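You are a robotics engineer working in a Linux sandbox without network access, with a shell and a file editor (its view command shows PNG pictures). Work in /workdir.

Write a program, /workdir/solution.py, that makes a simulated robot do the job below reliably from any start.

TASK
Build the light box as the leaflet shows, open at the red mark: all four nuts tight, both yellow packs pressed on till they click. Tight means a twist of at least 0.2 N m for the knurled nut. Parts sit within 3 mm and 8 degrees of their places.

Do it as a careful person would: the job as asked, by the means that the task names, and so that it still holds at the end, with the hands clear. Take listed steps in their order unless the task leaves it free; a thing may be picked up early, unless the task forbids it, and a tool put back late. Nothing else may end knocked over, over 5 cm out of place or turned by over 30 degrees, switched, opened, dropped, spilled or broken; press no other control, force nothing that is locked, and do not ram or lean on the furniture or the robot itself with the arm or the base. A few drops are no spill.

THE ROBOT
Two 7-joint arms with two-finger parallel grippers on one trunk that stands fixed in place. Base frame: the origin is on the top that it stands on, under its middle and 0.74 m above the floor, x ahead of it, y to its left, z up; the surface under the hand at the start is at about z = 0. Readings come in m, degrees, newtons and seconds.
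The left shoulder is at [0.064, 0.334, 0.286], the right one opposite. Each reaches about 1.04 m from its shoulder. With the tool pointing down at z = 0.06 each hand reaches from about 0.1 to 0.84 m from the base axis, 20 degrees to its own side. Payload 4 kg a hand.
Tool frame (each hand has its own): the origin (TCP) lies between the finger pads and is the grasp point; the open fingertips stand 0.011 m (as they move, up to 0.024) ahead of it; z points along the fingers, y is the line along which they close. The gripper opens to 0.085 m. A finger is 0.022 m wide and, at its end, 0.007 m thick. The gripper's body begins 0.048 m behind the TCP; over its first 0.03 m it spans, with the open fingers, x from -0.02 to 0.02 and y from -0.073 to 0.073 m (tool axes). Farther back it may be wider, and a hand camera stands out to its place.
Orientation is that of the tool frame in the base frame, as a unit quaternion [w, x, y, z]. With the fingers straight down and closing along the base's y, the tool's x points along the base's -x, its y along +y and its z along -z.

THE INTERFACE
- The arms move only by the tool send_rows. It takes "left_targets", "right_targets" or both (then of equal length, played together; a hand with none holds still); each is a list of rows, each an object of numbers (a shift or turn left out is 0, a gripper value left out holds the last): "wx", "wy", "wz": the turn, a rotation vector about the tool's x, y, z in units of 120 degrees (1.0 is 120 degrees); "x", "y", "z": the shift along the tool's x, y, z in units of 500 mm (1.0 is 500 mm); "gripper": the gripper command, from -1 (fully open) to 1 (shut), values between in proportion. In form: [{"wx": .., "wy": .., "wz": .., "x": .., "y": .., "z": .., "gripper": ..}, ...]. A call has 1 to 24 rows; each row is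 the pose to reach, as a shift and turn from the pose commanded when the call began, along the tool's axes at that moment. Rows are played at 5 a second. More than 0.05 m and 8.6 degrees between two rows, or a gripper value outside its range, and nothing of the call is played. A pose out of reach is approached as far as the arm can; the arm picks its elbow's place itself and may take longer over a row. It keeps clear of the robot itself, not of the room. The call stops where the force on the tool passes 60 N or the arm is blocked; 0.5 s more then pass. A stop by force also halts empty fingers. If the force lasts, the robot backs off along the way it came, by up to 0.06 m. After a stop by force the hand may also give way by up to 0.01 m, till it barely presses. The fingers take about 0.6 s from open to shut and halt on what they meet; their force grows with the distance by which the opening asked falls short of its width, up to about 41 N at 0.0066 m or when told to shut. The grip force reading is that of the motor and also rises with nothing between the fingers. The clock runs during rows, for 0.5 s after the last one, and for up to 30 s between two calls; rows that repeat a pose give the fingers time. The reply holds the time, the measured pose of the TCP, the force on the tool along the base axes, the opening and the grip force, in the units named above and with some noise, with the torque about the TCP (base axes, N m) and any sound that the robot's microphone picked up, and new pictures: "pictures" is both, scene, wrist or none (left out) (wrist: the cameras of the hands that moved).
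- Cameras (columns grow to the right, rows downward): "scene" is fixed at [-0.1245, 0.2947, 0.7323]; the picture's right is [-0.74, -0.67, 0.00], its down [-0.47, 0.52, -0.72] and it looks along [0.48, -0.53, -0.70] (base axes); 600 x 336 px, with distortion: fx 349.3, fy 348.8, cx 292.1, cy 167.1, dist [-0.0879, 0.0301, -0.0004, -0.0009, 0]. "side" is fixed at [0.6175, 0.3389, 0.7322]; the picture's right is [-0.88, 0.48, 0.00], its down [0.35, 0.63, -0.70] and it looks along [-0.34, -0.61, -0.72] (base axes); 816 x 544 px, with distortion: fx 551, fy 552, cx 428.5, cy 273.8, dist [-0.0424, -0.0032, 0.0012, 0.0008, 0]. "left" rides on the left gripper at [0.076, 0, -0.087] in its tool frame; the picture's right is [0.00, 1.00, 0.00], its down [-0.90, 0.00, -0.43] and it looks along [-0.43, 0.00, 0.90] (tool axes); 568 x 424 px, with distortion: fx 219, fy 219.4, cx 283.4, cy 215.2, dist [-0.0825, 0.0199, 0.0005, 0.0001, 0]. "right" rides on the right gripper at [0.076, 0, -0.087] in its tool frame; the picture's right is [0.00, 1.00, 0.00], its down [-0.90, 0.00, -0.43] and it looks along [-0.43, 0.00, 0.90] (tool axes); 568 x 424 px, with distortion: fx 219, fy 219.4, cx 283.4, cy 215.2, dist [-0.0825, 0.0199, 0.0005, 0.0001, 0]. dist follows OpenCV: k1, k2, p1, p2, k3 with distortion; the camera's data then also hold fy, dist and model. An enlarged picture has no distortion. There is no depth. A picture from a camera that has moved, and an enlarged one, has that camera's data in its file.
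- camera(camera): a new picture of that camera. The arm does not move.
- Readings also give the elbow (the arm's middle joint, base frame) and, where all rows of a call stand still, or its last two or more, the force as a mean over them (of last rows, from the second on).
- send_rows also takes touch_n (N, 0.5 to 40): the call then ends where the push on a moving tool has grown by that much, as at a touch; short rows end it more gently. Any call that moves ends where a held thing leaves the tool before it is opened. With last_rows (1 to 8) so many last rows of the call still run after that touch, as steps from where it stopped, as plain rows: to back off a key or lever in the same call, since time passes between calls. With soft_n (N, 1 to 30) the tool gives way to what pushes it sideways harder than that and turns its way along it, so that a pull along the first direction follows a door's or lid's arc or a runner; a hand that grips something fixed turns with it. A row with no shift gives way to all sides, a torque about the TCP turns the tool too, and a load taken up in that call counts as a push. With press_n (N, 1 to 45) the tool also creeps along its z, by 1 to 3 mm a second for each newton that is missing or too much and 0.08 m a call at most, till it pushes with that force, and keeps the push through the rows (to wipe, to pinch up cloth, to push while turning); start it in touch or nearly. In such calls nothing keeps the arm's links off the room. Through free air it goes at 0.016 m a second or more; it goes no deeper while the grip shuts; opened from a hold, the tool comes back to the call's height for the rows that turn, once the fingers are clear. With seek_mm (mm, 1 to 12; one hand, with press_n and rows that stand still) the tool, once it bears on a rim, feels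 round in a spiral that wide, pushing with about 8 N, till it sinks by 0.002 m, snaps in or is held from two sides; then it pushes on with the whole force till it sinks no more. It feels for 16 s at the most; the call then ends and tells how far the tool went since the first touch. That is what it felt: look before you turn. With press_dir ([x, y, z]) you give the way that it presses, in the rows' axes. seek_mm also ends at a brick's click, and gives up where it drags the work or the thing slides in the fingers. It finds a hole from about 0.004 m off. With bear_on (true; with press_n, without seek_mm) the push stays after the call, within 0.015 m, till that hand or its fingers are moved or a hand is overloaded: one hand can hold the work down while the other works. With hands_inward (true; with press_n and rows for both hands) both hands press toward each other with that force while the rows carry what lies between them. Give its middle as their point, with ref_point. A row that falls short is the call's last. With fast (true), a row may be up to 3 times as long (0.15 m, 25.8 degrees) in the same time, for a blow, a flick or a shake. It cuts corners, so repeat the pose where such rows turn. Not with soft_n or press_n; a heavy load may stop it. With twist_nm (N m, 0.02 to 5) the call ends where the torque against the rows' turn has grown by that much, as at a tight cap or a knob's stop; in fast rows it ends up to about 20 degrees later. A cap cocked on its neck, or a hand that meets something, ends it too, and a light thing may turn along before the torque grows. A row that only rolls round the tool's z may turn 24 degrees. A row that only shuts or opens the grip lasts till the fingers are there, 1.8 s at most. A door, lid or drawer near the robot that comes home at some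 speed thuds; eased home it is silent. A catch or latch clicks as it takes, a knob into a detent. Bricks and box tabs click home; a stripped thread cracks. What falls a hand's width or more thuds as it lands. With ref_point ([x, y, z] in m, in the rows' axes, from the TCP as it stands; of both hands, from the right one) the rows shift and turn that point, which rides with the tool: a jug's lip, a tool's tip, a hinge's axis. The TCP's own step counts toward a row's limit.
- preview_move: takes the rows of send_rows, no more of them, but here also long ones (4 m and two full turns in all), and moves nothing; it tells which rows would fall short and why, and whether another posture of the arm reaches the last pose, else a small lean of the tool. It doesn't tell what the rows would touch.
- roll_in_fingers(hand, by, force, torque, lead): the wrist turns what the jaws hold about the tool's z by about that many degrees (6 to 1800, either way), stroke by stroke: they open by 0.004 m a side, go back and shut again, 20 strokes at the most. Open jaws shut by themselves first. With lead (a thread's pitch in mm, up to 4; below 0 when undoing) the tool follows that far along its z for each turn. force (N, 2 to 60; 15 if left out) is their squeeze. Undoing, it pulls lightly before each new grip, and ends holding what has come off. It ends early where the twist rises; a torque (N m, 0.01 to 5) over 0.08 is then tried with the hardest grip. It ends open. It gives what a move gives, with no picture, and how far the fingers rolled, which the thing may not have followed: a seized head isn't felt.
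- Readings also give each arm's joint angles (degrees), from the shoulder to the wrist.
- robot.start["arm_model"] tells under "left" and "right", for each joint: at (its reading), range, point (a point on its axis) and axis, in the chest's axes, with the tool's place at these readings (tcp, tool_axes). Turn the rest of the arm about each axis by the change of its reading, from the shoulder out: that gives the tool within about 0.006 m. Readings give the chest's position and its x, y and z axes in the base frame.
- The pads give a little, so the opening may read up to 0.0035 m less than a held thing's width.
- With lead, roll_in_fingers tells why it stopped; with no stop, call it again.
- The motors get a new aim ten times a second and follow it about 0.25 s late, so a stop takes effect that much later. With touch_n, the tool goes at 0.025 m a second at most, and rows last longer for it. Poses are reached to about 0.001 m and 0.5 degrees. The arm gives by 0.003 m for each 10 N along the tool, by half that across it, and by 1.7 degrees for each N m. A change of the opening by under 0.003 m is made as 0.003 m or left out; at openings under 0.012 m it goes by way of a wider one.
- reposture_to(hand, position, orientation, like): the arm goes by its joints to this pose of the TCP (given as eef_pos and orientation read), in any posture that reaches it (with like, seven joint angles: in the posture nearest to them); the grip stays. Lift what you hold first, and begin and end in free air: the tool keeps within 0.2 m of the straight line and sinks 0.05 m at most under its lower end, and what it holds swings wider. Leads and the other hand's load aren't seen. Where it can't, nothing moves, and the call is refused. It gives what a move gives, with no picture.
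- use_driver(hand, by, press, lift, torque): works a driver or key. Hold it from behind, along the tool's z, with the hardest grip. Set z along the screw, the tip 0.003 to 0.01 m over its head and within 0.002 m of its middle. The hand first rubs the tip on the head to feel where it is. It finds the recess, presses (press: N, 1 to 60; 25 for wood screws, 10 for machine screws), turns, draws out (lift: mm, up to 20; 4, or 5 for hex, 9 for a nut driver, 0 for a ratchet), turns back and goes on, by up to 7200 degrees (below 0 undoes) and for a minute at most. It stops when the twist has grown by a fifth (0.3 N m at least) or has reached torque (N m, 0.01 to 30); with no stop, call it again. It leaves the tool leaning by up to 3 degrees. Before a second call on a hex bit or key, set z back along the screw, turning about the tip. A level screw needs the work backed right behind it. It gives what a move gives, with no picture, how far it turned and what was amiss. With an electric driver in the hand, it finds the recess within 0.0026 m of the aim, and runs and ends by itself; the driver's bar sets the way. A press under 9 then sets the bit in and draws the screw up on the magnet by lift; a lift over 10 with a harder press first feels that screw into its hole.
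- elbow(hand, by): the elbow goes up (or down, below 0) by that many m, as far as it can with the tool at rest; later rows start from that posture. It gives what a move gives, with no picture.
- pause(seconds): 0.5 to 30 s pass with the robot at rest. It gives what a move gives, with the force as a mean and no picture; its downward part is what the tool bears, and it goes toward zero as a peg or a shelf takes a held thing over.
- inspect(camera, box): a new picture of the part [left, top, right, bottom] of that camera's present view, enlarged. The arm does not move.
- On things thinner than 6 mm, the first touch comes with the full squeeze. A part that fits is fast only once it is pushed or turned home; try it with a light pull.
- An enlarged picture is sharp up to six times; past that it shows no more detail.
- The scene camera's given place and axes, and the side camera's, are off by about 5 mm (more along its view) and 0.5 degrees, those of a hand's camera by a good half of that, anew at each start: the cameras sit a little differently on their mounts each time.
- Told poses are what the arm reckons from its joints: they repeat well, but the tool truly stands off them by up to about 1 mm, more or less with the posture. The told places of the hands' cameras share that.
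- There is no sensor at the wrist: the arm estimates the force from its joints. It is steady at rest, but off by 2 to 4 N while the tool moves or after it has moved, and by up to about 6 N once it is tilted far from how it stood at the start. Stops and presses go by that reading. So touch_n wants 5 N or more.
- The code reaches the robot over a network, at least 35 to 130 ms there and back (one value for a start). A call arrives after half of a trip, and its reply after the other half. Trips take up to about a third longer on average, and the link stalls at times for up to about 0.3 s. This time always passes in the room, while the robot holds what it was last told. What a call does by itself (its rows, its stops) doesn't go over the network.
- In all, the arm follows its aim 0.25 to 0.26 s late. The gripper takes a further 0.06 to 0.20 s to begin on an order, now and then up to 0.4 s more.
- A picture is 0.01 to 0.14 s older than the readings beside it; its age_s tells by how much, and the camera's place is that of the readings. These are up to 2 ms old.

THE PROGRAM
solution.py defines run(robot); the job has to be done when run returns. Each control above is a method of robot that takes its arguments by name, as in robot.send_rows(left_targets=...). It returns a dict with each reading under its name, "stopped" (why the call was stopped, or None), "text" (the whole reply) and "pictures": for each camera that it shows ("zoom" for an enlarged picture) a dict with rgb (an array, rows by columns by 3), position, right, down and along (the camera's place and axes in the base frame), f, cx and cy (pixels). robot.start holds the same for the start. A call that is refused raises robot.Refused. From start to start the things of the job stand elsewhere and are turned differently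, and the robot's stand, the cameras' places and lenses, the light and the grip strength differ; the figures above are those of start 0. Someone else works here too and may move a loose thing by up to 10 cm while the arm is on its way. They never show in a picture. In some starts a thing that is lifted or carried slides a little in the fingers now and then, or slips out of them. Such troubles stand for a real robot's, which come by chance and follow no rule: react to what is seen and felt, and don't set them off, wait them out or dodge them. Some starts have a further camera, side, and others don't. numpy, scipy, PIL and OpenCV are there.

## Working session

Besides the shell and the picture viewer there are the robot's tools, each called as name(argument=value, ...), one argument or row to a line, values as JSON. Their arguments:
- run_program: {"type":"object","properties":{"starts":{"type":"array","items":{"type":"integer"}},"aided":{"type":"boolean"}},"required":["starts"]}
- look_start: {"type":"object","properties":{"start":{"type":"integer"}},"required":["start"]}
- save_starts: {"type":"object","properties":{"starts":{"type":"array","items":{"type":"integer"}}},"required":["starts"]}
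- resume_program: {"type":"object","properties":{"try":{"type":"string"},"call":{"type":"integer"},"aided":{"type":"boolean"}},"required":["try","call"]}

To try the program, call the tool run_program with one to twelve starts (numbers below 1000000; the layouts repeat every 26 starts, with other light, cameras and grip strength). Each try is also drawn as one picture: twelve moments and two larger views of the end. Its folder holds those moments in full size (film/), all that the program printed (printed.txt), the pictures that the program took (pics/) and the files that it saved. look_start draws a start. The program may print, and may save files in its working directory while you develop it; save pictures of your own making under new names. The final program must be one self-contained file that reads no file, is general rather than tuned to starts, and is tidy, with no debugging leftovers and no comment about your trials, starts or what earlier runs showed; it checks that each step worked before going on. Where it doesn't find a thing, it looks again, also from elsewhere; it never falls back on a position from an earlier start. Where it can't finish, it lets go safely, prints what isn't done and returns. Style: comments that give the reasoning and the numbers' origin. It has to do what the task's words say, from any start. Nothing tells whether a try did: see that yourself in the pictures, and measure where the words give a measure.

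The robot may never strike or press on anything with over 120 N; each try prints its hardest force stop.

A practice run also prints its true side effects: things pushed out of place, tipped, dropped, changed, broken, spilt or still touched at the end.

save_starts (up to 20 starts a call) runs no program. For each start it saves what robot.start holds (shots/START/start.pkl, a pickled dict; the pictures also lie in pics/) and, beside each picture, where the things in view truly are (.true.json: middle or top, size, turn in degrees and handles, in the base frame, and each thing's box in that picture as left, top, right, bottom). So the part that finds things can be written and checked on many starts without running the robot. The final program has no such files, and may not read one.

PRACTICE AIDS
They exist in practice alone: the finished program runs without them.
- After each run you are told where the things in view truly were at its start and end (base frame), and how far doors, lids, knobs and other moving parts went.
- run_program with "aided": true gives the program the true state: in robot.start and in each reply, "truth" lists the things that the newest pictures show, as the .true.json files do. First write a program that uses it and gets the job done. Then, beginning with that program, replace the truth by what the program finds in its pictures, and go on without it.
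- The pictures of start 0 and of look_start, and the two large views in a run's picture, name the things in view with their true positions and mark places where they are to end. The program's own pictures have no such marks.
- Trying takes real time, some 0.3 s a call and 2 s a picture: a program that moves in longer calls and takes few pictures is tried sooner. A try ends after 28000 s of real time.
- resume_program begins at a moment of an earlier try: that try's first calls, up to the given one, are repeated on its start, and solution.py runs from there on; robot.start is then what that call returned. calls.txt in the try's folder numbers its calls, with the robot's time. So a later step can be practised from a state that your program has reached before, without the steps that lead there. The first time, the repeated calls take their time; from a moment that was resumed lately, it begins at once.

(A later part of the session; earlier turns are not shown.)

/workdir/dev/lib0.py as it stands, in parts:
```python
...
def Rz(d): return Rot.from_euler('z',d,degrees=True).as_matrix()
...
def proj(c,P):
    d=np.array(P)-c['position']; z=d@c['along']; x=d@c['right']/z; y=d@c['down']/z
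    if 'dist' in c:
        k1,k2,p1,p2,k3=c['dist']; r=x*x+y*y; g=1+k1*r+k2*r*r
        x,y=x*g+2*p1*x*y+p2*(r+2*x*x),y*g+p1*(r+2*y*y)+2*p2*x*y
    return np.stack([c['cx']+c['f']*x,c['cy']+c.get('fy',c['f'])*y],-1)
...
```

run_program(
  starts=[1,2,6,9,10,12,13,24],
  aided=true,
)

```text
start 1: the program ran to its end; ended at 45 s after 21 calls; force stops 0; side effects: none; picture: runs/008_start1/film.png
truly, at the start (base frame, m): light box base middle [0.414, -0.236, 0.078], turned -87.0 degrees; grooved post middle [0.472, -0.42, 0.065], turned -90.0 degrees; grooved post middle [0.472, -0.49, 0.065], turned -90.0 degrees; grooved post middle [0.408, -0.42, 0.065], turned -90.0 degrees; grooved post middle [0.408, -0.49, 0.065], turned -90.0 degrees; diffuser panel middle [0.416, 0.013, 0.059], turned -86.0 degrees; diffuser panel middle [0.456, 0.015, 0.059], turned -86.0 degrees; backdrop panel middle [0.496, 0.018, 0.059], turned -86.0 degrees; sample puck middle [0.598, -0.515, 0.012], turned -166.0 degrees; top rail middle [0.253, 0.055, 0.016], turned -90.0 degrees; light bar middle [0.212, -0.214, 0.02], turned -69.0 degrees; top rail middle [0.309, 0.054, 0.016], turned -90.0 degrees; light bar middle [0.263, -0.195, 0.02], turned -69.0 degrees; knurled nut middle [0.143, -0.374, 0.008], turned 174.0 degrees; knurled nut middle [0.196, -0.423, 0.008], turned -49.0 degrees; knurled nut middle [0.255, -0.363, 0.008], turned -104.0 degrees
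truly, at the end (base frame, m): light box base middle [0.414, -0.236, 0.078], turned -87.0 degrees; grooved post middle [0.472, -0.42, 0.065], turned -90.0 degrees; grooved post middle [0.472, -0.49, 0.065], turned -90.0 degrees; grooved post middle [0.408, -0.42, 0.065], turned -90.0 degrees; grooved post middle [0.408, -0.49, 0.065], turned -90.0 degrees; diffuser panel middle [0.416, 0.013, 0.059], turned -86.0 degrees; diffuser panel middle [0.456, 0.015, 0.059], turned -86.0 degrees; backdrop panel middle [0.496, 0.018, 0.059], turned -86.0 degrees; sample puck middle [0.598, -0.515, 0.012], turned -166.0 degrees; top rail middle [0.253, 0.055, 0.016], turned -90.0 degrees; light bar middle [0.212, -0.214, 0.02], turned -69.0 degrees; top rail middle [0.309, 0.054, 0.016], turned -90.0 degrees; light bar middle [0.263, -0.195, 0.02], turned -69.0 degrees; knurled nut middle [0.143, -0.374, 0.008], turned 174.0 degrees; knurled nut middle [0.196, -0.423, 0.008], turned -49.0 degrees; knurled nut middle [0.255, -0.363, 0.008], turned -104.0 degrees
[-43.   2.   0.  95.  -0.  83.   3.] [-35.5, 1.7, 7.5, 95.1, -0.3, 83.3, 3.1] 7.6 None
[ 4. 11.  0. 85.  0. 85. -4.] [5.6, 10.8, 1.7, 84.7, -0.4, 84.7, -3.9] 15.5 None
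[  9. -17.   0. 110.   0.  86.  -9.] [6.7, -16.8, -1.2, 110.3, -0.4, 86.5, -7.9] 17.6 None
[ 64.   7.   0.  89.   0.  84. -64.] [61.4, 7.6, -3.1, 88.5, 0.4, 83.9, -64.6] 21.1 None
[ 42.  30.   0.  60.   0.  90. -42.] [41.8, 30.0, 0.2, 60.2, -0.2, 89.9, -41.8] 23.4 None
[  15.   14.    0.  109.   -0.   56. -135.] [15.5, 14.3, 1.1, 109.3, -0.5, 56.3, -134.3] 28.9 None
[ 15.  14.   0. 109.   0.  56. -45.] [13.2, 14.5, -1.8, 109.0, 0.5, 56.6, -45.2] 34.2 None
[ 15.  14.   0. 109.   0.  56.  45.] [14.6, 14.3, 0.1, 109.3, -0.2, 56.3, 45.4] 39.7 None
[ 15.  14.   0. 109.  -0.  56. 135.] [11.3, 14.5, -4.0, 109.2, 1.1, 56.3, 133.9] 45.0 None

start 2: the program ran to its end; ended at 45 s after 21 calls; force stops 0; side effects: none; picture: runs/008_start2/film.png
truly, at the start (base frame, m): light box base middle [0.424, -0.24, 0.078], turned 84.0 degrees; grooved post middle [0.492, -0.413, 0.065], turned -103.0 degrees; grooved post middle [0.477, -0.481, 0.065], turned -103.0 degrees; grooved post middle [0.43, -0.399, 0.065], turned -103.0 degrees; grooved post middle [0.415, -0.467, 0.065], turned -103.0 degrees; diffuser panel middle [0.388, 0.0, 0.059], turned -87.0 degrees; diffuser panel middle [0.428, 0.002, 0.059], turned -87.0 degrees; backdrop panel middle [0.468, 0.004, 0.059], turned -87.0 degrees; sample puck middle [0.346, -0.577, 0.012], turned -131.0 degrees; top rail middle [0.258, 0.006, 0.016], turned -97.0 degrees; light bar middle [0.171, -0.139, 0.008], turned 81.0 degrees; top rail middle [0.314, 0.0, 0.016], turned -97.0 degrees; light bar middle [0.154, -0.452, 0.008], turned -81.0 degrees; knurled nut middle [0.288, -0.359, 0.008], turned -35.0 degrees; knurled nut middle [0.222, -0.394, 0.008], turned 129.0 degrees; knurled nut middle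 [0.274, -0.414, 0.008], turned 87.0 degrees
truly, at the end (base frame, m): light box base middle [0.424, -0.24, 0.078], turned 84.0 degrees; grooved post middle [0.492, -0.413, 0.065], turned -103.0 degrees; grooved post middle [0.477, -0.481, 0.065], turned -103.0 degrees; grooved post middle [0.43, -0.399, 0.065], turned -103.0 degrees; grooved post middle [0.415, -0.467, 0.065], turned -103.0 degrees; diffuser panel middle [0.388, 0.0, 0.059], turned -87.0 degrees; diffuser panel middle [0.428, 0.002, 0.059], turned -87.0 degrees; backdrop panel middle [0.468, 0.004, 0.059], turned -87.0 degrees; sample puck middle [0.346, -0.577, 0.012], turned -131.0 degrees; top rail middle [0.258, 0.006, 0.016], turned -97.0 degrees; light bar middle [0.171, -0.139, 0.008], turned 81.0 degrees; top rail middle [0.314, 0.0, 0.016], turned -97.0 degrees; light bar middle [0.154, -0.452, 0.008], turned -81.0 degrees; knurled nut middle [0.288, -0.359, 0.008], turned -35.0 degrees; knurled nut middle [0.222, -0.394, 0.008], turned 129.0 degrees; knurled nut middle [0.274, -0.414, 0.008], turned 87.0 degrees
[-43.   2.   0.  95.  -0.  83.   3.] [-36.5, 1.6, 6.3, 95.1, -0.1, 83.2, 2.9] 7.4 None
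[ 4. 11.  0. 85.  0. 85. -4.] [5.5, 10.6, 1.7, 84.9, -0.4, 84.4, -3.8] 15.0 None
[  9. -17.   0. 110.   0.  86.  -9.] [6.6, -17.0, -1.2, 110.4, -0.5, 86.4, -7.7] 17.0 None
[ 64.   7.   0.  89.   0.  84. -64.] [61.0, 7.6, -3.5, 88.6, 0.5, 83.9, -64.6] 20.6 None
[ 42.  30.   0.  60.   0.  90. -42.] [41.6, 30.0, -0.3, 60.2, 0.1, 89.8, -41.9] 22.8 None
[  14.   15.    0.  108.   -0.   57. -135.] [16.4, 15.4, 3.5, 107.8, -1.1, 57.0, -133.4] 28.3 None
[ 14.  15.   0. 108.   0.  57. -45.] [12.9, 15.5, -0.9, 107.7, 0.1, 56.9, -45.1] 33.6 None
[ 14.  15.   0. 108.   0.  57.  45.] [12.7, 15.5, -1.3, 107.7, 0.5, 56.8, 44.9] 39.0 None
[ 14.  15.   0. 108.  -0.  57. 135.] [12.0, 15.6, -2.1, 107.5, 0.7, 57.0, 134.6] 44.4 None

start 6: the program ran to its end; ended at 44 s after 21 calls; force stops 0; side effects: none; picture: runs/008_start6/film.png
truly, at the start (base frame, m): light box base middle [0.424, -0.13, 0.078], turned -94.0 degrees; grooved post middle [0.5, -0.298, 0.065], turned -92.0 degrees; grooved post middle [0.497, -0.368, 0.065], turned -92.0 degrees; grooved post middle [0.436, -0.295, 0.065], turned -92.0 degrees; grooved post middle [0.433, -0.365, 0.065], turned -92.0 degrees; diffuser panel middle [0.406, 0.107, 0.059], turned -99.0 degrees; diffuser panel middle [0.446, 0.101, 0.059], turned -99.0 degrees; backdrop panel middle [0.486, 0.095, 0.059], turned -99.0 degrees; sample puck middle [0.43, -0.468, 0.012], turned 145.0 degrees; top rail middle [0.196, 0.091, 0.016], turned -52.0 degrees; light bar middle [0.234, -0.106, 0.02], turned -94.0 degrees; top rail middle [0.241, 0.125, 0.016], turned -52.0 degrees; light bar middle [0.14, -0.165, 0.008], turned -116.0 degrees; knurled nut middle [0.287, -0.218, 0.008], turned 164.0 degrees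; knurled nut middle [0.121, -0.406, 0.008], turned -94.0 degrees; knurled nut middle [0.234, -0.254, 0.008], turned -31.0 degrees
truly, at the end (base frame, m): light box base middle [0.424, -0.13, 0.078], turned -94.0 degrees; grooved post middle [0.5, -0.298, 0.065], turned -92.0 degrees; grooved post middle [0.497, -0.368, 0.065], turned -92.0 degrees; grooved post middle [0.436, -0.295, 0.065], turned -92.0 degrees; grooved post middle [0.433, -0.365, 0.065], turned -92.0 degrees; diffuser panel middle [0.406, 0.107, 0.059], turned -99.0 degrees; diffuser panel middle [0.446, 0.101, 0.059], turned -99.0 degrees; backdrop panel middle [0.486, 0.095, 0.059], turned -99.0 degrees; sample puck middle [0.43, -0.468, 0.012], turned 145.0 degrees; top rail middle [0.196, 0.091, 0.016], turned -52.0 degrees; light bar middle [0.234, -0.106, 0.02], turned -94.0 degrees; top rail middle [0.241, 0.125, 0.016], turned -52.0 degrees; light bar middle [0.14, -0.165, 0.008], turned -116.0 degrees; knurled nut middle [0.287, -0.218, 0.008], turned 164.0 degrees; knurled nut middle [0.121, -0.406, 0.008], turned -94.0 degrees; knurled nut middle [0.234, -0.254, 0.008], turned -31.0 degrees
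[-43.   2.   0.  95.  -0.  83.   3.] [-37.1, 1.8, 6.0, 95.0, -0.3, 83.4, 2.9] 7.8 None
[ 4. 11.  0. 85.  0. 85. -4.] [2.9, 10.8, -1.4, 84.6, 0.2, 84.6, -4.3] 14.6 None
[  9. -17.   0. 110.   0.  86.  -9.] [8.0, -16.9, -0.2, 110.3, -0.1, 86.4, -8.1] 16.6 None
[ 64.   7.   0.  89.   0.  84. -64.] [59.6, 7.6, -5.1, 88.6, 0.7, 83.9, -64.5] 20.2 None
[ 42.  30.   0.  60.   0.  90. -42.] [41.9, 30.0, 0.5, 60.2, -0.4, 89.9, -41.4] 22.2 None
[  29.   20.    0.  101.   -0.   59. -135.] [30.2, 20.2, 2.2, 100.7, -1.0, 59.1, -133.9] 27.6 None
[ 29.  20.   0. 101.   0.  59. -45.] [28.6, 20.2, -0.2, 100.7, 0.2, 59.2, -45.2] 33.0 None
[ 29.  20.   0. 101.   0.  59.  45.] [27.4, 20.3, -1.7, 100.6, 0.9, 59.2, 44.4] 38.3 None
[ 29.  20.   0. 101.  -0.  59. 135.] [28.4, 20.2, -0.3, 100.7, 0.2, 59.0, 134.7] 43.7 None

start 9: the program ran to its end; ended at 45 s after 21 calls; force stops 0; side effects: none; picture: runs/008_start9/film.png
truly, at the start (base frame, m): light box base middle [0.415, -0.042, 0.078], turned -90.0 degrees; grooved post middle [0.471, -0.183, 0.065], turned -86.0 degrees; grooved post middle [0.476, -0.253, 0.065], turned -86.0 degrees; grooved post middle [0.407, -0.188, 0.065], turned -86.0 degrees; grooved post middle [0.413, -0.258, 0.065], turned -86.0 degrees; diffuser panel middle [0.378, 0.231, 0.059], turned -100.0 degrees; diffuser panel middle [0.417, 0.224, 0.059], turned -100.0 degrees; backdrop panel middle [0.456, 0.217, 0.059], turned -100.0 degrees; sample puck middle [0.507, -0.387, 0.012], turned -165.0 degrees; top rail middle [0.19, 0.212, 0.016], turned -92.0 degrees; light bar middle [0.238, -0.005, 0.02], turned -94.0 degrees; top rail middle [0.246, 0.21, 0.016], turned -92.0 degrees; light bar middle [0.292, -0.008, 0.02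], turned -94.0 degrees; knurled nut middle [0.19, -0.179, 0.008], turned -151.0 degrees; knurled nut middle [0.077, -0.117, 0.008], turned 176.0 degrees; knurled nut middle [0.271, -0.219, 0.008], turned -174.0 degrees
truly, at the end (base frame, m): light box base middle [0.415, -0.042, 0.078], turned -90.0 degrees; grooved post middle [0.471, -0.183, 0.065], turned -86.0 degrees; grooved post middle [0.476, -0.253, 0.065], turned -86.0 degrees; grooved post middle [0.407, -0.188, 0.065], turned -86.0 degrees; grooved post middle [0.413, -0.258, 0.065], turned -86.0 degrees; diffuser panel middle [0.378, 0.231, 0.059], turned -100.0 degrees; diffuser panel middle [0.417, 0.224, 0.059], turned -100.0 degrees; backdrop panel middle [0.456, 0.217, 0.059], turned -100.0 degrees; sample puck middle [0.507, -0.387, 0.012], turned -165.0 degrees; top rail middle [0.19, 0.212, 0.016], turned -92.0 degrees; light bar middle [0.238, -0.005, 0.02], turned -94.0 degrees; top rail middle [0.246, 0.21, 0.016], turned -92.0 degrees; light bar middle [0.292, -0.008, 0.02], turned -94.0 degrees; knurled nut middle [0.19, -0.179, 0.008], turned -151.0 degrees; knurled nut middle [0.077, -0.117, 0.008], turned 176.0 degrees; knurled nut middle [0.271, -0.219, 0.008], turned -174.0 degrees
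[-43.   2.   0.  95.  -0.  83.   3.] [-36.0, 1.5, 7.0, 95.3, -0.2, 83.0, 2.9] 7.8 None
[ 4. 11.  0. 85.  0. 85. -4.] [1.9, 10.7, -3.0, 84.8, 0.6, 84.3, -5.0] 15.2 None
[  9. -17.   0. 110.   0.  86.  -9.] [7.9, -17.1, -0.5, 110.5, -0.1, 86.2, -8.6] 17.3 None
[ 64.   7.   0.  89.   0.  84. -64.] [60.2, 7.6, -4.8, 88.7, 0.9, 83.7, -65.2] 20.9 None
[ 42.  30.   0.  60.   0.  90. -42.] [42.2, 30.1, 1.0, 60.1, -0.5, 90.0, -41.6] 23.1 None
[  39.   25.    0.   93.   -0.   62. -135.] [40.0, 25.2, 1.7, 92.6, -0.9, 62.2, -134.1] 28.6 None
[ 39.  25.   0.  93.   0.  62. -45.] [37.5, 25.4, -1.9, 92.4, 1.0, 62.4, -45.9] 34.1 None
[39. 25.  0. 93.  0. 62. 45.] [38.0, 25.3, -1.3, 92.6, 0.7, 62.1, 44.4] 39.6 None
[ 39.  25.   0.  93.  -0.  62. 135.] [39.2, 25.1, 0.5, 92.9, -0.3, 61.8, 135.6] 45.1 None

start 10: the program ran to its end; ended at 45 s after 21 calls; force stops 0; side effects: none; picture: runs/008_start10/film.png
truly, at the start (base frame, m): light box base middle [0.426, -0.014, 0.078], turned -93.0 degrees; grooved post middle [0.494, -0.184, 0.065], turned -92.0 degrees; grooved post middle [0.491, -0.254, 0.065], turned -92.0 degrees; grooved post middle [0.43, -0.181, 0.065], turned -92.0 degrees; grooved post middle [0.428, -0.251, 0.065], turned -92.0 degrees; diffuser panel middle [0.386, 0.237, 0.059], turned -87.0 degrees; diffuser panel middle [0.426, 0.239, 0.059], turned -87.0 degrees; backdrop panel middle [0.466, 0.241, 0.059], turned -87.0 degrees; sample puck middle [0.048, -0.204, 0.012], turned -53.0 degrees; top rail middle [0.262, 0.211, 0.016], turned -81.0 degrees; light bar middle [0.237, 0.015, 0.02], turned -103.0 degrees; top rail middle [0.317, 0.22, 0.016], turned -81.0 degrees; light bar middle [0.151, 0.065, 0.008], turned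 -97.0 degrees; knurled nut middle [0.142, -0.079, 0.008], turned 28.0 degrees; knurled nut middle [0.251, -0.318, 0.008], turned -17.0 degrees; knurled nut middle [0.358, -0.281, 0.008], turned 132.0 degrees
truly, at the end (base frame, m): light box base middle [0.426, -0.014, 0.078], turned -93.0 degrees; grooved post middle [0.494, -0.184, 0.065], turned -92.0 degrees; grooved post middle [0.491, -0.254, 0.065], turned -92.0 degrees; grooved post middle [0.43, -0.181, 0.065], turned -92.0 degrees; grooved post middle [0.428, -0.251, 0.065], turned -92.0 degrees; diffuser panel middle [0.386, 0.237, 0.059], turned -87.0 degrees; diffuser panel middle [0.426, 0.239, 0.059], turned -87.0 degrees; backdrop panel middle [0.466, 0.241, 0.059], turned -87.0 degrees; sample puck middle [0.048, -0.204, 0.012], turned -53.0 degrees; top rail middle [0.262, 0.211, 0.016], turned -81.0 degrees; light bar middle [0.237, 0.015, 0.02], turned -103.0 degrees; top rail middle [0.317, 0.22, 0.016], turned -81.0 degrees; light bar middle [0.151, 0.065, 0.008], turned -97.0 degrees; knurled nut middle [0.142, -0.079, 0.008], turned 28.0 degrees; knurled nut middle [0.251, -0.318, 0.008], turned -17.0 degrees; knurled nut middle [0.358, -0.281, 0.008], turned 132.0 degrees
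[-43.   2.   0.  95.  -0.  83.   3.] [-36.1, 1.6, 6.8, 95.1, -0.1, 83.2, 3.0] 7.8 None
[ 4. 11.  0. 85.  0. 85. -4.] [3.3, 10.6, -1.4, 84.8, 0.5, 84.5, -4.8] 14.7 None
[  9. -17.   0. 110.   0.  86.  -9.] [7.8, -16.9, -0.6, 110.4, -0.2, 86.5, -8.4] 16.8 None
[ 64.   7.   0.  89.   0.  84. -64.] [60.5, 7.6, -4.2, 88.5, 0.7, 84.0, -64.8] 20.5 None
[ 42.  30.   0.  60.   0.  90. -42.] [42.5, 30.0, 1.4, 60.3, -0.7, 89.9, -41.4] 22.6 None
[  41.   28.    0.   87.   -0.   64. -135.] [41.8, 28.4, 1.9, 87.3, -1.1, 64.3, -133.7] 28.2 None
[ 41.  28.   0.  87.  -0.  64. -45.] [40.2, 28.5, -0.7, 87.2, 0.3, 64.4, -45.4] 33.7 None
[41. 28.  0. 87. -0. 64. 45.] [39.1, 28.5, -2.7, 87.3, 1.6, 64.2, 43.6] 39.2 None
[ 41.  28.   0.  87.  -0.  64. 135.] [41.2, 28.3, 0.9, 87.5, -0.6, 64.1, 135.5] 44.8 None

start 12: the program ran to its end; ended at 45 s after 21 calls; force stops 0; side effects: none; picture: runs/008_start12/film.png
truly, at the start (base frame, m): light box base middle [0.408, -0.311, 0.078], turned -90.0 degrees; grooved post middle [0.471, -0.523, 0.065], turned -89.0 degrees; grooved post middle [0.472, -0.593, 0.065], turned -89.0 degrees; grooved post middle [0.407, -0.524, 0.065], turned -89.0 degrees; grooved post middle [0.408, -0.594, 0.065], turned -89.0 degrees; diffuser panel middle [0.405, -0.086, 0.059], turned -79.0 degrees; diffuser panel middle [0.444, -0.079, 0.059], turned -79.0 degrees; backdrop panel middle [0.484, -0.071, 0.059], turned -79.0 degrees; sample puck middle [0.3, -0.683, 0.012], turned -41.0 degrees; top rail middle [0.213, -0.117, 0.016], turned -59.0 degrees; light bar middle [0.232, -0.311, 0.02], turned -89.0 degrees; top rail middle [0.261, -0.087, 0.016], turned -59.0 degrees; light bar middle [0.225, -0.463, 0.008], turned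 1.0 degrees; knurled nut middle [0.237, -0.519, 0.008], turned -43.0 degrees; knurled nut middle [0.112, -0.52, 0.008], turned -49.0 degrees; knurled nut middle [0.306, -0.507, 0.008], turned -79.0 degrees
truly, at the end (base frame, m): light box base middle [0.408, -0.311, 0.078], turned -90.0 degrees; grooved post middle [0.471, -0.523, 0.065], turned -89.0 degrees; grooved post middle [0.472, -0.593, 0.065], turned -89.0 degrees; grooved post middle [0.407, -0.524, 0.065], turned -89.0 degrees; grooved post middle [0.408, -0.594, 0.065], turned -89.0 degrees; diffuser panel middle [0.405, -0.086, 0.059], turned -79.0 degrees; diffuser panel middle [0.444, -0.079, 0.059], turned -79.0 degrees; backdrop panel middle [0.484, -0.071, 0.059], turned -79.0 degrees; sample puck middle [0.3, -0.683, 0.012], turned -41.0 degrees; top rail middle [0.213, -0.117, 0.016], turned -59.0 degrees; light bar middle [0.232, -0.311, 0.02], turned -89.0 degrees; top rail middle [0.261, -0.087, 0.016], turned -59.0 degrees; light bar middle [0.225, -0.463, 0.008], turned 1.0 degrees; knurled nut middle [0.237, -0.519, 0.008], turned -43.0 degrees; knurled nut middle [0.112, -0.52, 0.008], turned -49.0 degrees; knurled nut middle [0.306, -0.507, 0.008], turned -79.0 degrees
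[-43.   2.   0.  95.  -0.  83.   3.] [-30.8, 1.5, 12.6, 95.2, -0.6, 83.3, 3.8] 7.4 None
[ 4. 11.  0. 85.  0. 85. -4.] [2.5, 10.9, -2.1, 84.5, 0.3, 84.7, -4.6] 14.8 None
[  9. -17.   0. 110.   0.  86.  -9.] [7.4, -16.9, -0.7, 110.3, -0.3, 86.5, -8.1] 16.9 None
[ 64.   7.   0.  89.   0.  84. -64.] [59.9, 7.7, -4.7, 88.4, 0.6, 84.0, -64.6] 20.5 None
[ 42.  30.   0.  60.   0.  90. -42.] [42.1, 29.9, 0.9, 60.2, -0.6, 89.9, -41.4] 22.8 None
[   3.   12.    0.  112.   -0.   56. -135.] [3.5, 12.3, 1.0, 112.1, -0.5, 55.7, -134.2] 28.3 None
[  3.  12.   0. 112.   0.  56. -45.] [1.1, 12.4, -2.3, 112.0, 0.8, 55.7, -45.6] 33.7 None
[  3.  12.   0. 112.   0.  56.  45.] [1.3, 12.3, -2.1, 112.2, 0.6, 55.5, 44.2] 39.1 None
[  3.  12.   0. 112.  -0.  56. 135.] [1.7, 12.4, -1.5, 112.0, 0.3, 55.7, 134.7] 44.6 None

start 13: the program ran to its end; ended at 46 s after 21 calls; force stops 0; side effects: none; picture: runs/008_start13/film.png
truly, at the start (base frame, m): light box base middle [0.42, -0.22, 0.078], turned -77.0 degrees; grooved post middle [0.483, -0.427, 0.065], turned -100.0 degrees; grooved post middle [0.47, -0.496, 0.065], turned -100.0 degrees; grooved post middle [0.42, -0.415, 0.065], turned -100.0 degrees; grooved post middle [0.407, -0.484, 0.065], turned -100.0 degrees; diffuser panel middle [0.416, 0.037, 0.059], turned -87.0 degrees; diffuser panel middle [0.456, 0.04, 0.059], turned -87.0 degrees; backdrop panel middle [0.495, 0.042, 0.059], turned -87.0 degrees; sample puck middle [0.137, -0.193, 0.012], turned 98.0 degrees; top rail middle [0.155, -0.049, 0.016], turned -67.0 degrees; light bar middle [0.23, -0.23, 0.02], turned -90.0 degrees; top rail middle [0.207, -0.027, 0.016], turned -67.0 degrees; light bar middle [0.162, -0.387, 0.008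], turned -85.0 degrees; knurled nut middle [0.23, -0.427, 0.008], turned -79.0 degrees; knurled nut middle [0.225, -0.544, 0.008], turned 121.0 degrees; knurled nut middle [0.285, -0.384, 0.008], turned -39.0 degrees
truly, at the end (base frame, m): light box base middle [0.42, -0.22, 0.078], turned -77.0 degrees; grooved post middle [0.483, -0.427, 0.065], turned -100.0 degrees; grooved post middle [0.47, -0.496, 0.065], turned -100.0 degrees; grooved post middle [0.42, -0.415, 0.065], turned -100.0 degrees; grooved post middle [0.407, -0.484, 0.065], turned -100.0 degrees; diffuser panel middle [0.416, 0.037, 0.059], turned -87.0 degrees; diffuser panel middle [0.456, 0.04, 0.059], turned -87.0 degrees; backdrop panel middle [0.495, 0.042, 0.059], turned -87.0 degrees; sample puck middle [0.137, -0.193, 0.012], turned 98.0 degrees; top rail middle [0.155, -0.049, 0.016], turned -67.0 degrees; light bar middle [0.23, -0.23, 0.02], turned -90.0 degrees; top rail middle [0.207, -0.027, 0.016], turned -67.0 degrees; light bar middle [0.162, -0.387, 0.008], turned -85.0 degrees; knurled nut middle [0.23, -0.427, 0.008], turned -79.0 degrees; knurled nut middle [0.225, -0.544, 0.008], turned 121.0 degrees; knurled nut middle [0.285, -0.384, 0.008], turned -39.0 degrees
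[-43.   2.   0.  95.  -0.  83.   3.] [-33.7, 1.6, 9.4, 95.2, -0.3, 83.3, 3.1] 7.2 None
[ 4. 11.  0. 85.  0. 85. -4.] [3.9, 10.7, -0.2, 84.8, -0.2, 84.4, -4.3] 15.0 None
[  9. -17.   0. 110.   0.  86.  -9.] [7.8, -16.9, -0.2, 110.4, -0.3, 86.3, -8.2] 17.2 None
[ 64.   7.   0.  89.   0.  84. -64.] [60.2, 7.6, -4.4, 88.6, 0.6, 83.8, -64.3] 20.9 None
[ 42.  30.   0.  60.   0.  90. -42.] [42.3, 30.0, 1.2, 60.2, -0.6, 89.9, -41.1] 23.3 None
[  17.   16.    0.  108.   -0.   57. -135.] [17.9, 15.4, 1.6, 107.7, -0.6, 56.8, -133.9] 28.9 None
[ 17.  16.   0. 108.   0.  57. -45.] [16.8, 15.7, -0.1, 107.4, 0.2, 57.0, -45.0] 34.5 None
[ 17.  16.   0. 108.  -0.  57.  45.] [16.7, 15.8, -0.1, 107.3, 0.0, 57.2, 45.1] 40.2 None
[ 17.  16.   0. 108.  -0.  57. 135.] [14.2, 15.7, -3.2, 107.5, 1.0, 56.8, 134.2] 45.8 None

start 24: the program ran to its end; ended at 44 s after 21 calls; force stops 0; side effects: none; picture: runs/008_start24/film.png
truly, at the start (base frame, m): light box base middle [0.414, -0.325, 0.078], turned -96.0 degrees; grooved post middle [0.475, -0.53, 0.065], turned -95.0 degrees; grooved post middle [0.469, -0.6, 0.065], turned -95.0 degrees; grooved post middle [0.411, -0.525, 0.065], turned -95.0 degrees; grooved post middle [0.405, -0.594, 0.065], turned -95.0 degrees; diffuser panel middle [0.376, -0.094, 0.059], turned -88.0 degrees; diffuser panel middle [0.416, -0.092, 0.059], turned -88.0 degrees; backdrop panel middle [0.456, -0.091, 0.059], turned -88.0 degrees; sample puck middle [0.43, -0.672, 0.012], turned -143.0 degrees; top rail middle [0.253, -0.108, 0.016], turned -78.0 degrees; light bar middle [0.156, -0.151, 0.008], turned -106.0 degrees; top rail middle [0.307, -0.097, 0.016], turned -78.0 degrees; light bar middle [0.156, -0.532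, 0.008], turned -173.0 degrees; knurled nut middle [0.306, -0.567, 0.008], turned 42.0 degrees; knurled nut middle [0.224, -0.65, 0.008], turned 129.0 degrees; knurled nut middle [0.182, -0.44, 0.008], turned -95.0 degrees
truly, at the end (base frame, m): light box base middle [0.414, -0.325, 0.078], turned -96.0 degrees; grooved post middle [0.475, -0.53, 0.065], turned -95.0 degrees; grooved post middle [0.469, -0.6, 0.065], turned -95.0 degrees; grooved post middle [0.411, -0.525, 0.065], turned -95.0 degrees; grooved post middle [0.405, -0.594, 0.065], turned -95.0 degrees; diffuser panel middle [0.376, -0.094, 0.059], turned -88.0 degrees; diffuser panel middle [0.416, -0.092, 0.059], turned -88.0 degrees; backdrop panel middle [0.456, -0.091, 0.059], turned -88.0 degrees; sample puck middle [0.43, -0.672, 0.012], turned -143.0 degrees; top rail middle [0.253, -0.108, 0.016], turned -78.0 degrees; light bar middle [0.156, -0.151, 0.008], turned -106.0 degrees; top rail middle [0.307, -0.097, 0.016], turned -78.0 degrees; light bar middle [0.156, -0.532, 0.008], turned -173.0 degrees; knurled nut middle [0.306, -0.567, 0.008], turned 42.0 degrees; knurled nut middle [0.224, -0.65, 0.008], turned 129.0 degrees; knurled nut middle [0.182, -0.44, 0.008], turned -95.0 degrees
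[-43.   2.   0.  95.  -0.  83.   3.] [-30.0, 1.4, 13.2, 95.3, -0.4, 83.2, 3.3] 7.2 None
[ 4. 11.  0. 85.  0. 85. -4.] [1.9, 10.8, -3.0, 84.7, 0.6, 84.5, -5.0] 14.7 None
[  9. -17.   0. 110.   0.  86.  -9.] [7.6, -16.9, -0.8, 110.4, -0.1, 86.5, -8.5] 16.7 None
[ 64.   7.   0.  89.   0.  84. -64.] [60.2, 7.7, -4.5, 88.5, 0.7, 84.0, -64.9] 20.3 None
[ 42.  30.   0.  60.   0.  90. -42.] [42.3, 30.0, 1.0, 60.1, -0.5, 90.1, -41.6] 22.5 None
[   1.   13.    0.  111.   -0.   56. -135.] [1.7, 12.9, 1.5, 111.3, -0.6, 56.0, -134.3] 28.0 None
[  1.  13.   0. 111.   0.  56. -45.] [-0.6, 13.0, -1.5, 111.1, 0.5, 55.9, -45.5] 33.4 None
[  1.  13.   0. 111.   0.  56.  45.] [-0.4, 12.9, -1.3, 111.4, 0.4, 55.6, 44.5] 38.8 None
[  1.  13.   0. 111.  -0.  56. 135.] [-1.6, 12.9, -2.6, 111.3, 0.7, 55.7, 134.3] 44.2 None
```

```bash
cd /workdir; ls runs/008_start1; python3 - <<'E'
import pickle,cv2,numpy as np
rows=[]
for s in (2,10,24):
    t,log=pickle.load(open(f'/workdir/runs/008_start{s}/log.pkl','rb'))
    ims=[cv2.resize(c['rgb'][...,::-1],(480,358),interpolation=cv2.INTER_AREA) for tag,c,_ in log if tag=='survey']
    rows.append(np.hstack(ims))
ims=[cv2.resize(c['rgb'][...,::-1],(480,358),interpolation=cv2.INTER_AREA) for tag,c,_ in log if tag=='calz']
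rows.append(np.hstack(ims))
cv2.imwrite('/workdir/view/s1.png',np.vstack(rows))
E
```

```text
calls.txt
film
film.png
log.pkl
pics
printed.txt
solution.py
```

View /workdir/view/s1.png

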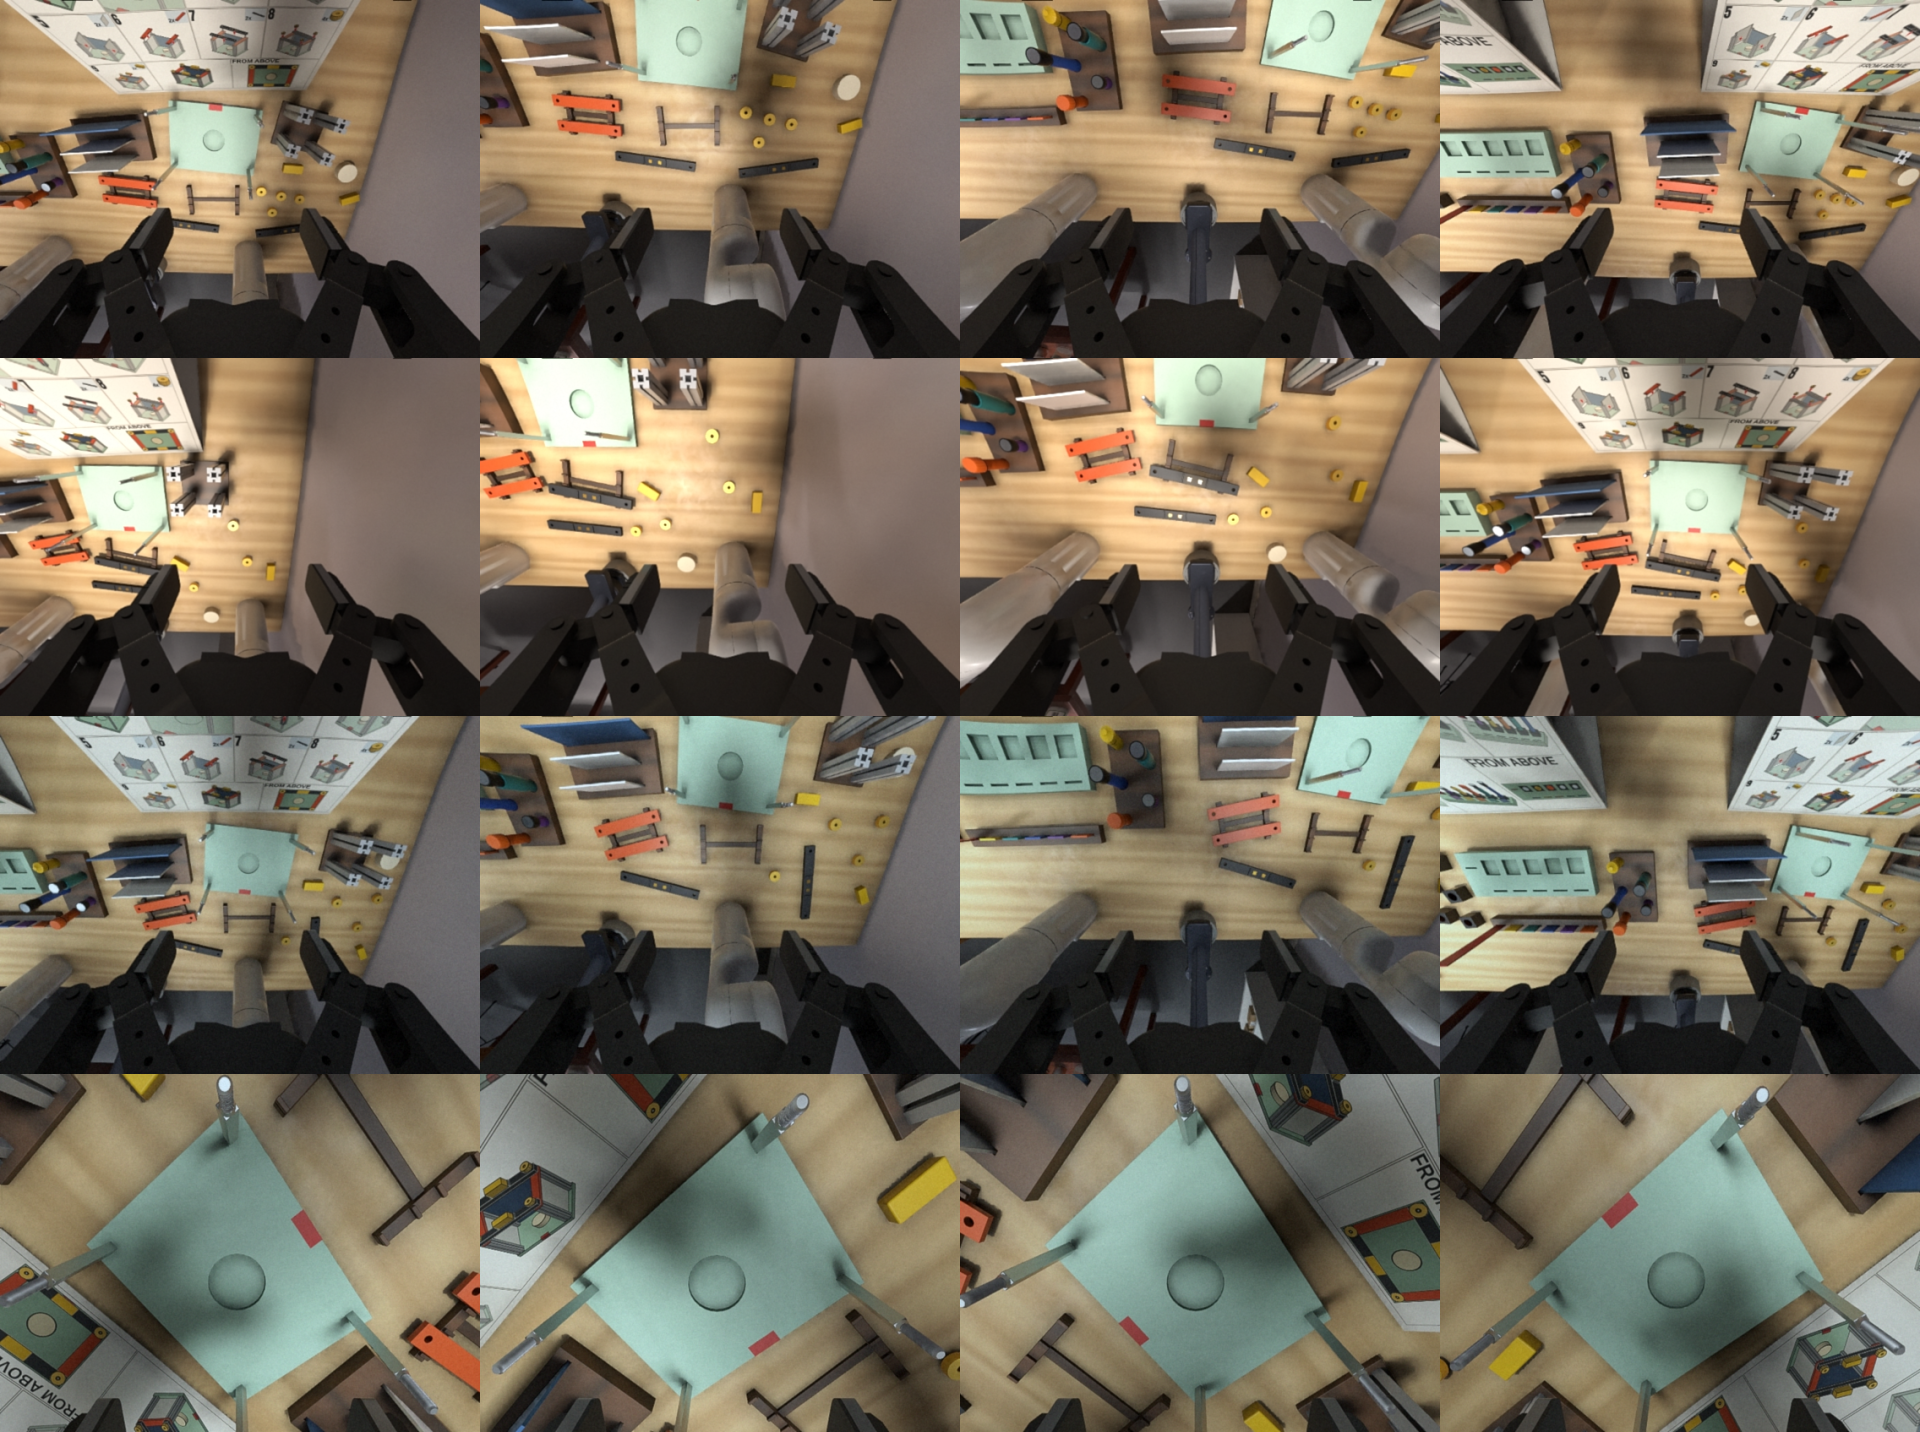

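```bash
cd /workdir; cat > dev/colstat.py <<'E'
import pickle,json,glob,numpy as np,cv2
exec(open('/workdir/dev/lib0.py').read())
np.set_printoptions(precision=2,suppress=True,linewidth=200)
import collections
S=collections.defaultdict(list)
def feats(rgb):
    l=np.log(rgb.astype(np.float32)+6); return np.stack([l[...,0]-l[...,1],l[...,1]-l[...,2],l[...,1]],-1)
def do(c,truth):
    f=feats(c['rgb']); h,w=f.shape[:2]
    g=np.stack(np.meshgrid(np.arange(0.08,0.52,0.01),np.arange(-0.42,0.3,0.01),[0]),-1).reshape(-1,3)
    uv=proj(c,g); ok=(uv[:,0]>0)&(uv[:,0]<w-1)&(uv[:,1]>0)&(uv[:,1]<245)
    if ok.sum()<200: return
    x=f[uv[ok,1].astype(int),uv[ok,0].astype(int)]
    x=x[(x[:,0]>0.05)&(x[:,0]<.5)&(x[:,1]>0.2)&(x[:,1]<0.8)&(x[:,2]>4.4)]
    wood=np.median(x,0); S['WOODabs'].append(wood); S['wood']+=list(x[::10]-wood)
    for t in truth:
        n=t['name']; z=t['foot_top_z'][1]
        pts={'light box base':[(0.05,0,.01),(-.05,0,.01),(0,0.045,.01)],'grooved post':[(.008,.008,z),(-.008,-.008,z)],'sample puck':[(0,0,z),(.01,0,z)],'top rail':[(0,0,z),(.03,0,z),(-.03,0,z)],'light bar':[(.05,0,z-.003),(-.05,0,z-.003)],'knurled nut':[(.008,0,z),(-.008,0,z),(0,.008,z)],'backdrop panel':[(0,0,.095)],'diffuser panel':[(0,0,.095)]}[n]
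        P=np.array(pts)@Rz(t['yaw']).T+[*t['centre'][:2],0]
        for u,v in proj(c,P):
            if 30<u<w-30 and 5<v<240: S[n].append(f[int(round(v)),int(round(u))]-wood)
for s in (1,2,6,9,10,12,13,24):
    t,log=pickle.load(open(f'/workdir/runs/008_start{s}/log.pkl','rb'))
    for tag,c,_ in log:
        if tag=='survey': do(c,t)
for s in range(26):
    d=pickle.load(open(f'/workdir/shots/{s}/start.pkl','rb'))
    do(d['pictures']['right'],json.load(open(f'/workdir/shots/{s}/pics/000_right.true.json'))['things'])
for n,l in S.items():
    l=np.array(l); print(n.ljust(16),len(l),*[np.percentile(l[:,k],[3,15,50,85,97]) for k in range(3)])
t,log=pickle.load(open(f'/workdir/runs/008_start10/log.pkl','rb'))
t,log2=pickle.load(open(f'/workdir/runs/008_start24/log.pkl','rb'))
rows=[]
for c in (log[1][1],log2[1][1],log2[0][1]):
    f=feats(c['rgb'])[:280]
    rows.append(np.hstack([np.clip((f[...,0]-.25)*250+128,0,255),np.clip((f[...,1]-.45)*200+128,0,255),np.clip((f[...,1]-1.5*f[...,0]-.08)*250+128,0,255)]))
cv2.imwrite('/workdir/view/s1.png',np.vstack(rows).astype(np.uint8))
E
python3 dev/colstat.py
```

```text
WOODabs          58 [0.1  0.12 0.18 0.2  0.21] [0.24 0.25 0.27 0.3  0.32] [4.95 5.03 5.12 5.22 5.28]
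wood             7210 [-0.06 -0.02  0.    0.03  0.06] [-0.06 -0.03  0.    0.03  0.07] [-0.6  -0.3   0.    0.16  0.27]
light box base   159 [-0.31 -0.31 -0.29 -0.26 -0.21] [-0.27 -0.22 -0.19 -0.18 -0.17] [-0.    0.2   0.32  0.43  0.48]
grooved post     229 [-0.2  -0.18 -0.15 -0.08  0.01] [-0.31 -0.3  -0.28 -0.19 -0.04] [-0.77 -0.33 -0.05  0.17  0.31]
diffuser panel   49 [-0.23 -0.19 -0.14 -0.11 -0.09] [-0.42 -0.32 -0.25 -0.22 -0.2 ] [-0.87 -0.74 -0.18  0.16  0.35]
backdrop panel   15 [-0.44 -0.4  -0.34 -0.24 -0.07] [-0.57 -0.53 -0.51 -0.42 -0.31] [-1.01 -0.9  -0.8  -0.45 -0.22]
sample puck      60 [-0.2  -0.13 -0.11 -0.1  -0.09] [-0.27 -0.18 -0.16 -0.15 -0.14] [-0.35 -0.06  0.12  0.32  0.38]
top rail         136 [0.32 0.4  0.58 0.64 0.67] [-0.14 -0.08  0.15  0.29  0.33] [-0.8  -0.54 -0.43 -0.21 -0.1 ]
light bar        148 [-0.19 -0.18 -0.16 -0.14 -0.1 ] [-0.33 -0.32 -0.3  -0.28 -0.26] [-1.31 -0.95 -0.72 -0.53 -0.31]
knurled nut      363 [-0.19 -0.15  0.01  0.04  0.11] [-0.06  0.1   0.37  0.49  0.72] [-0.63 -0.2   0.09  0.34  0.43]
```

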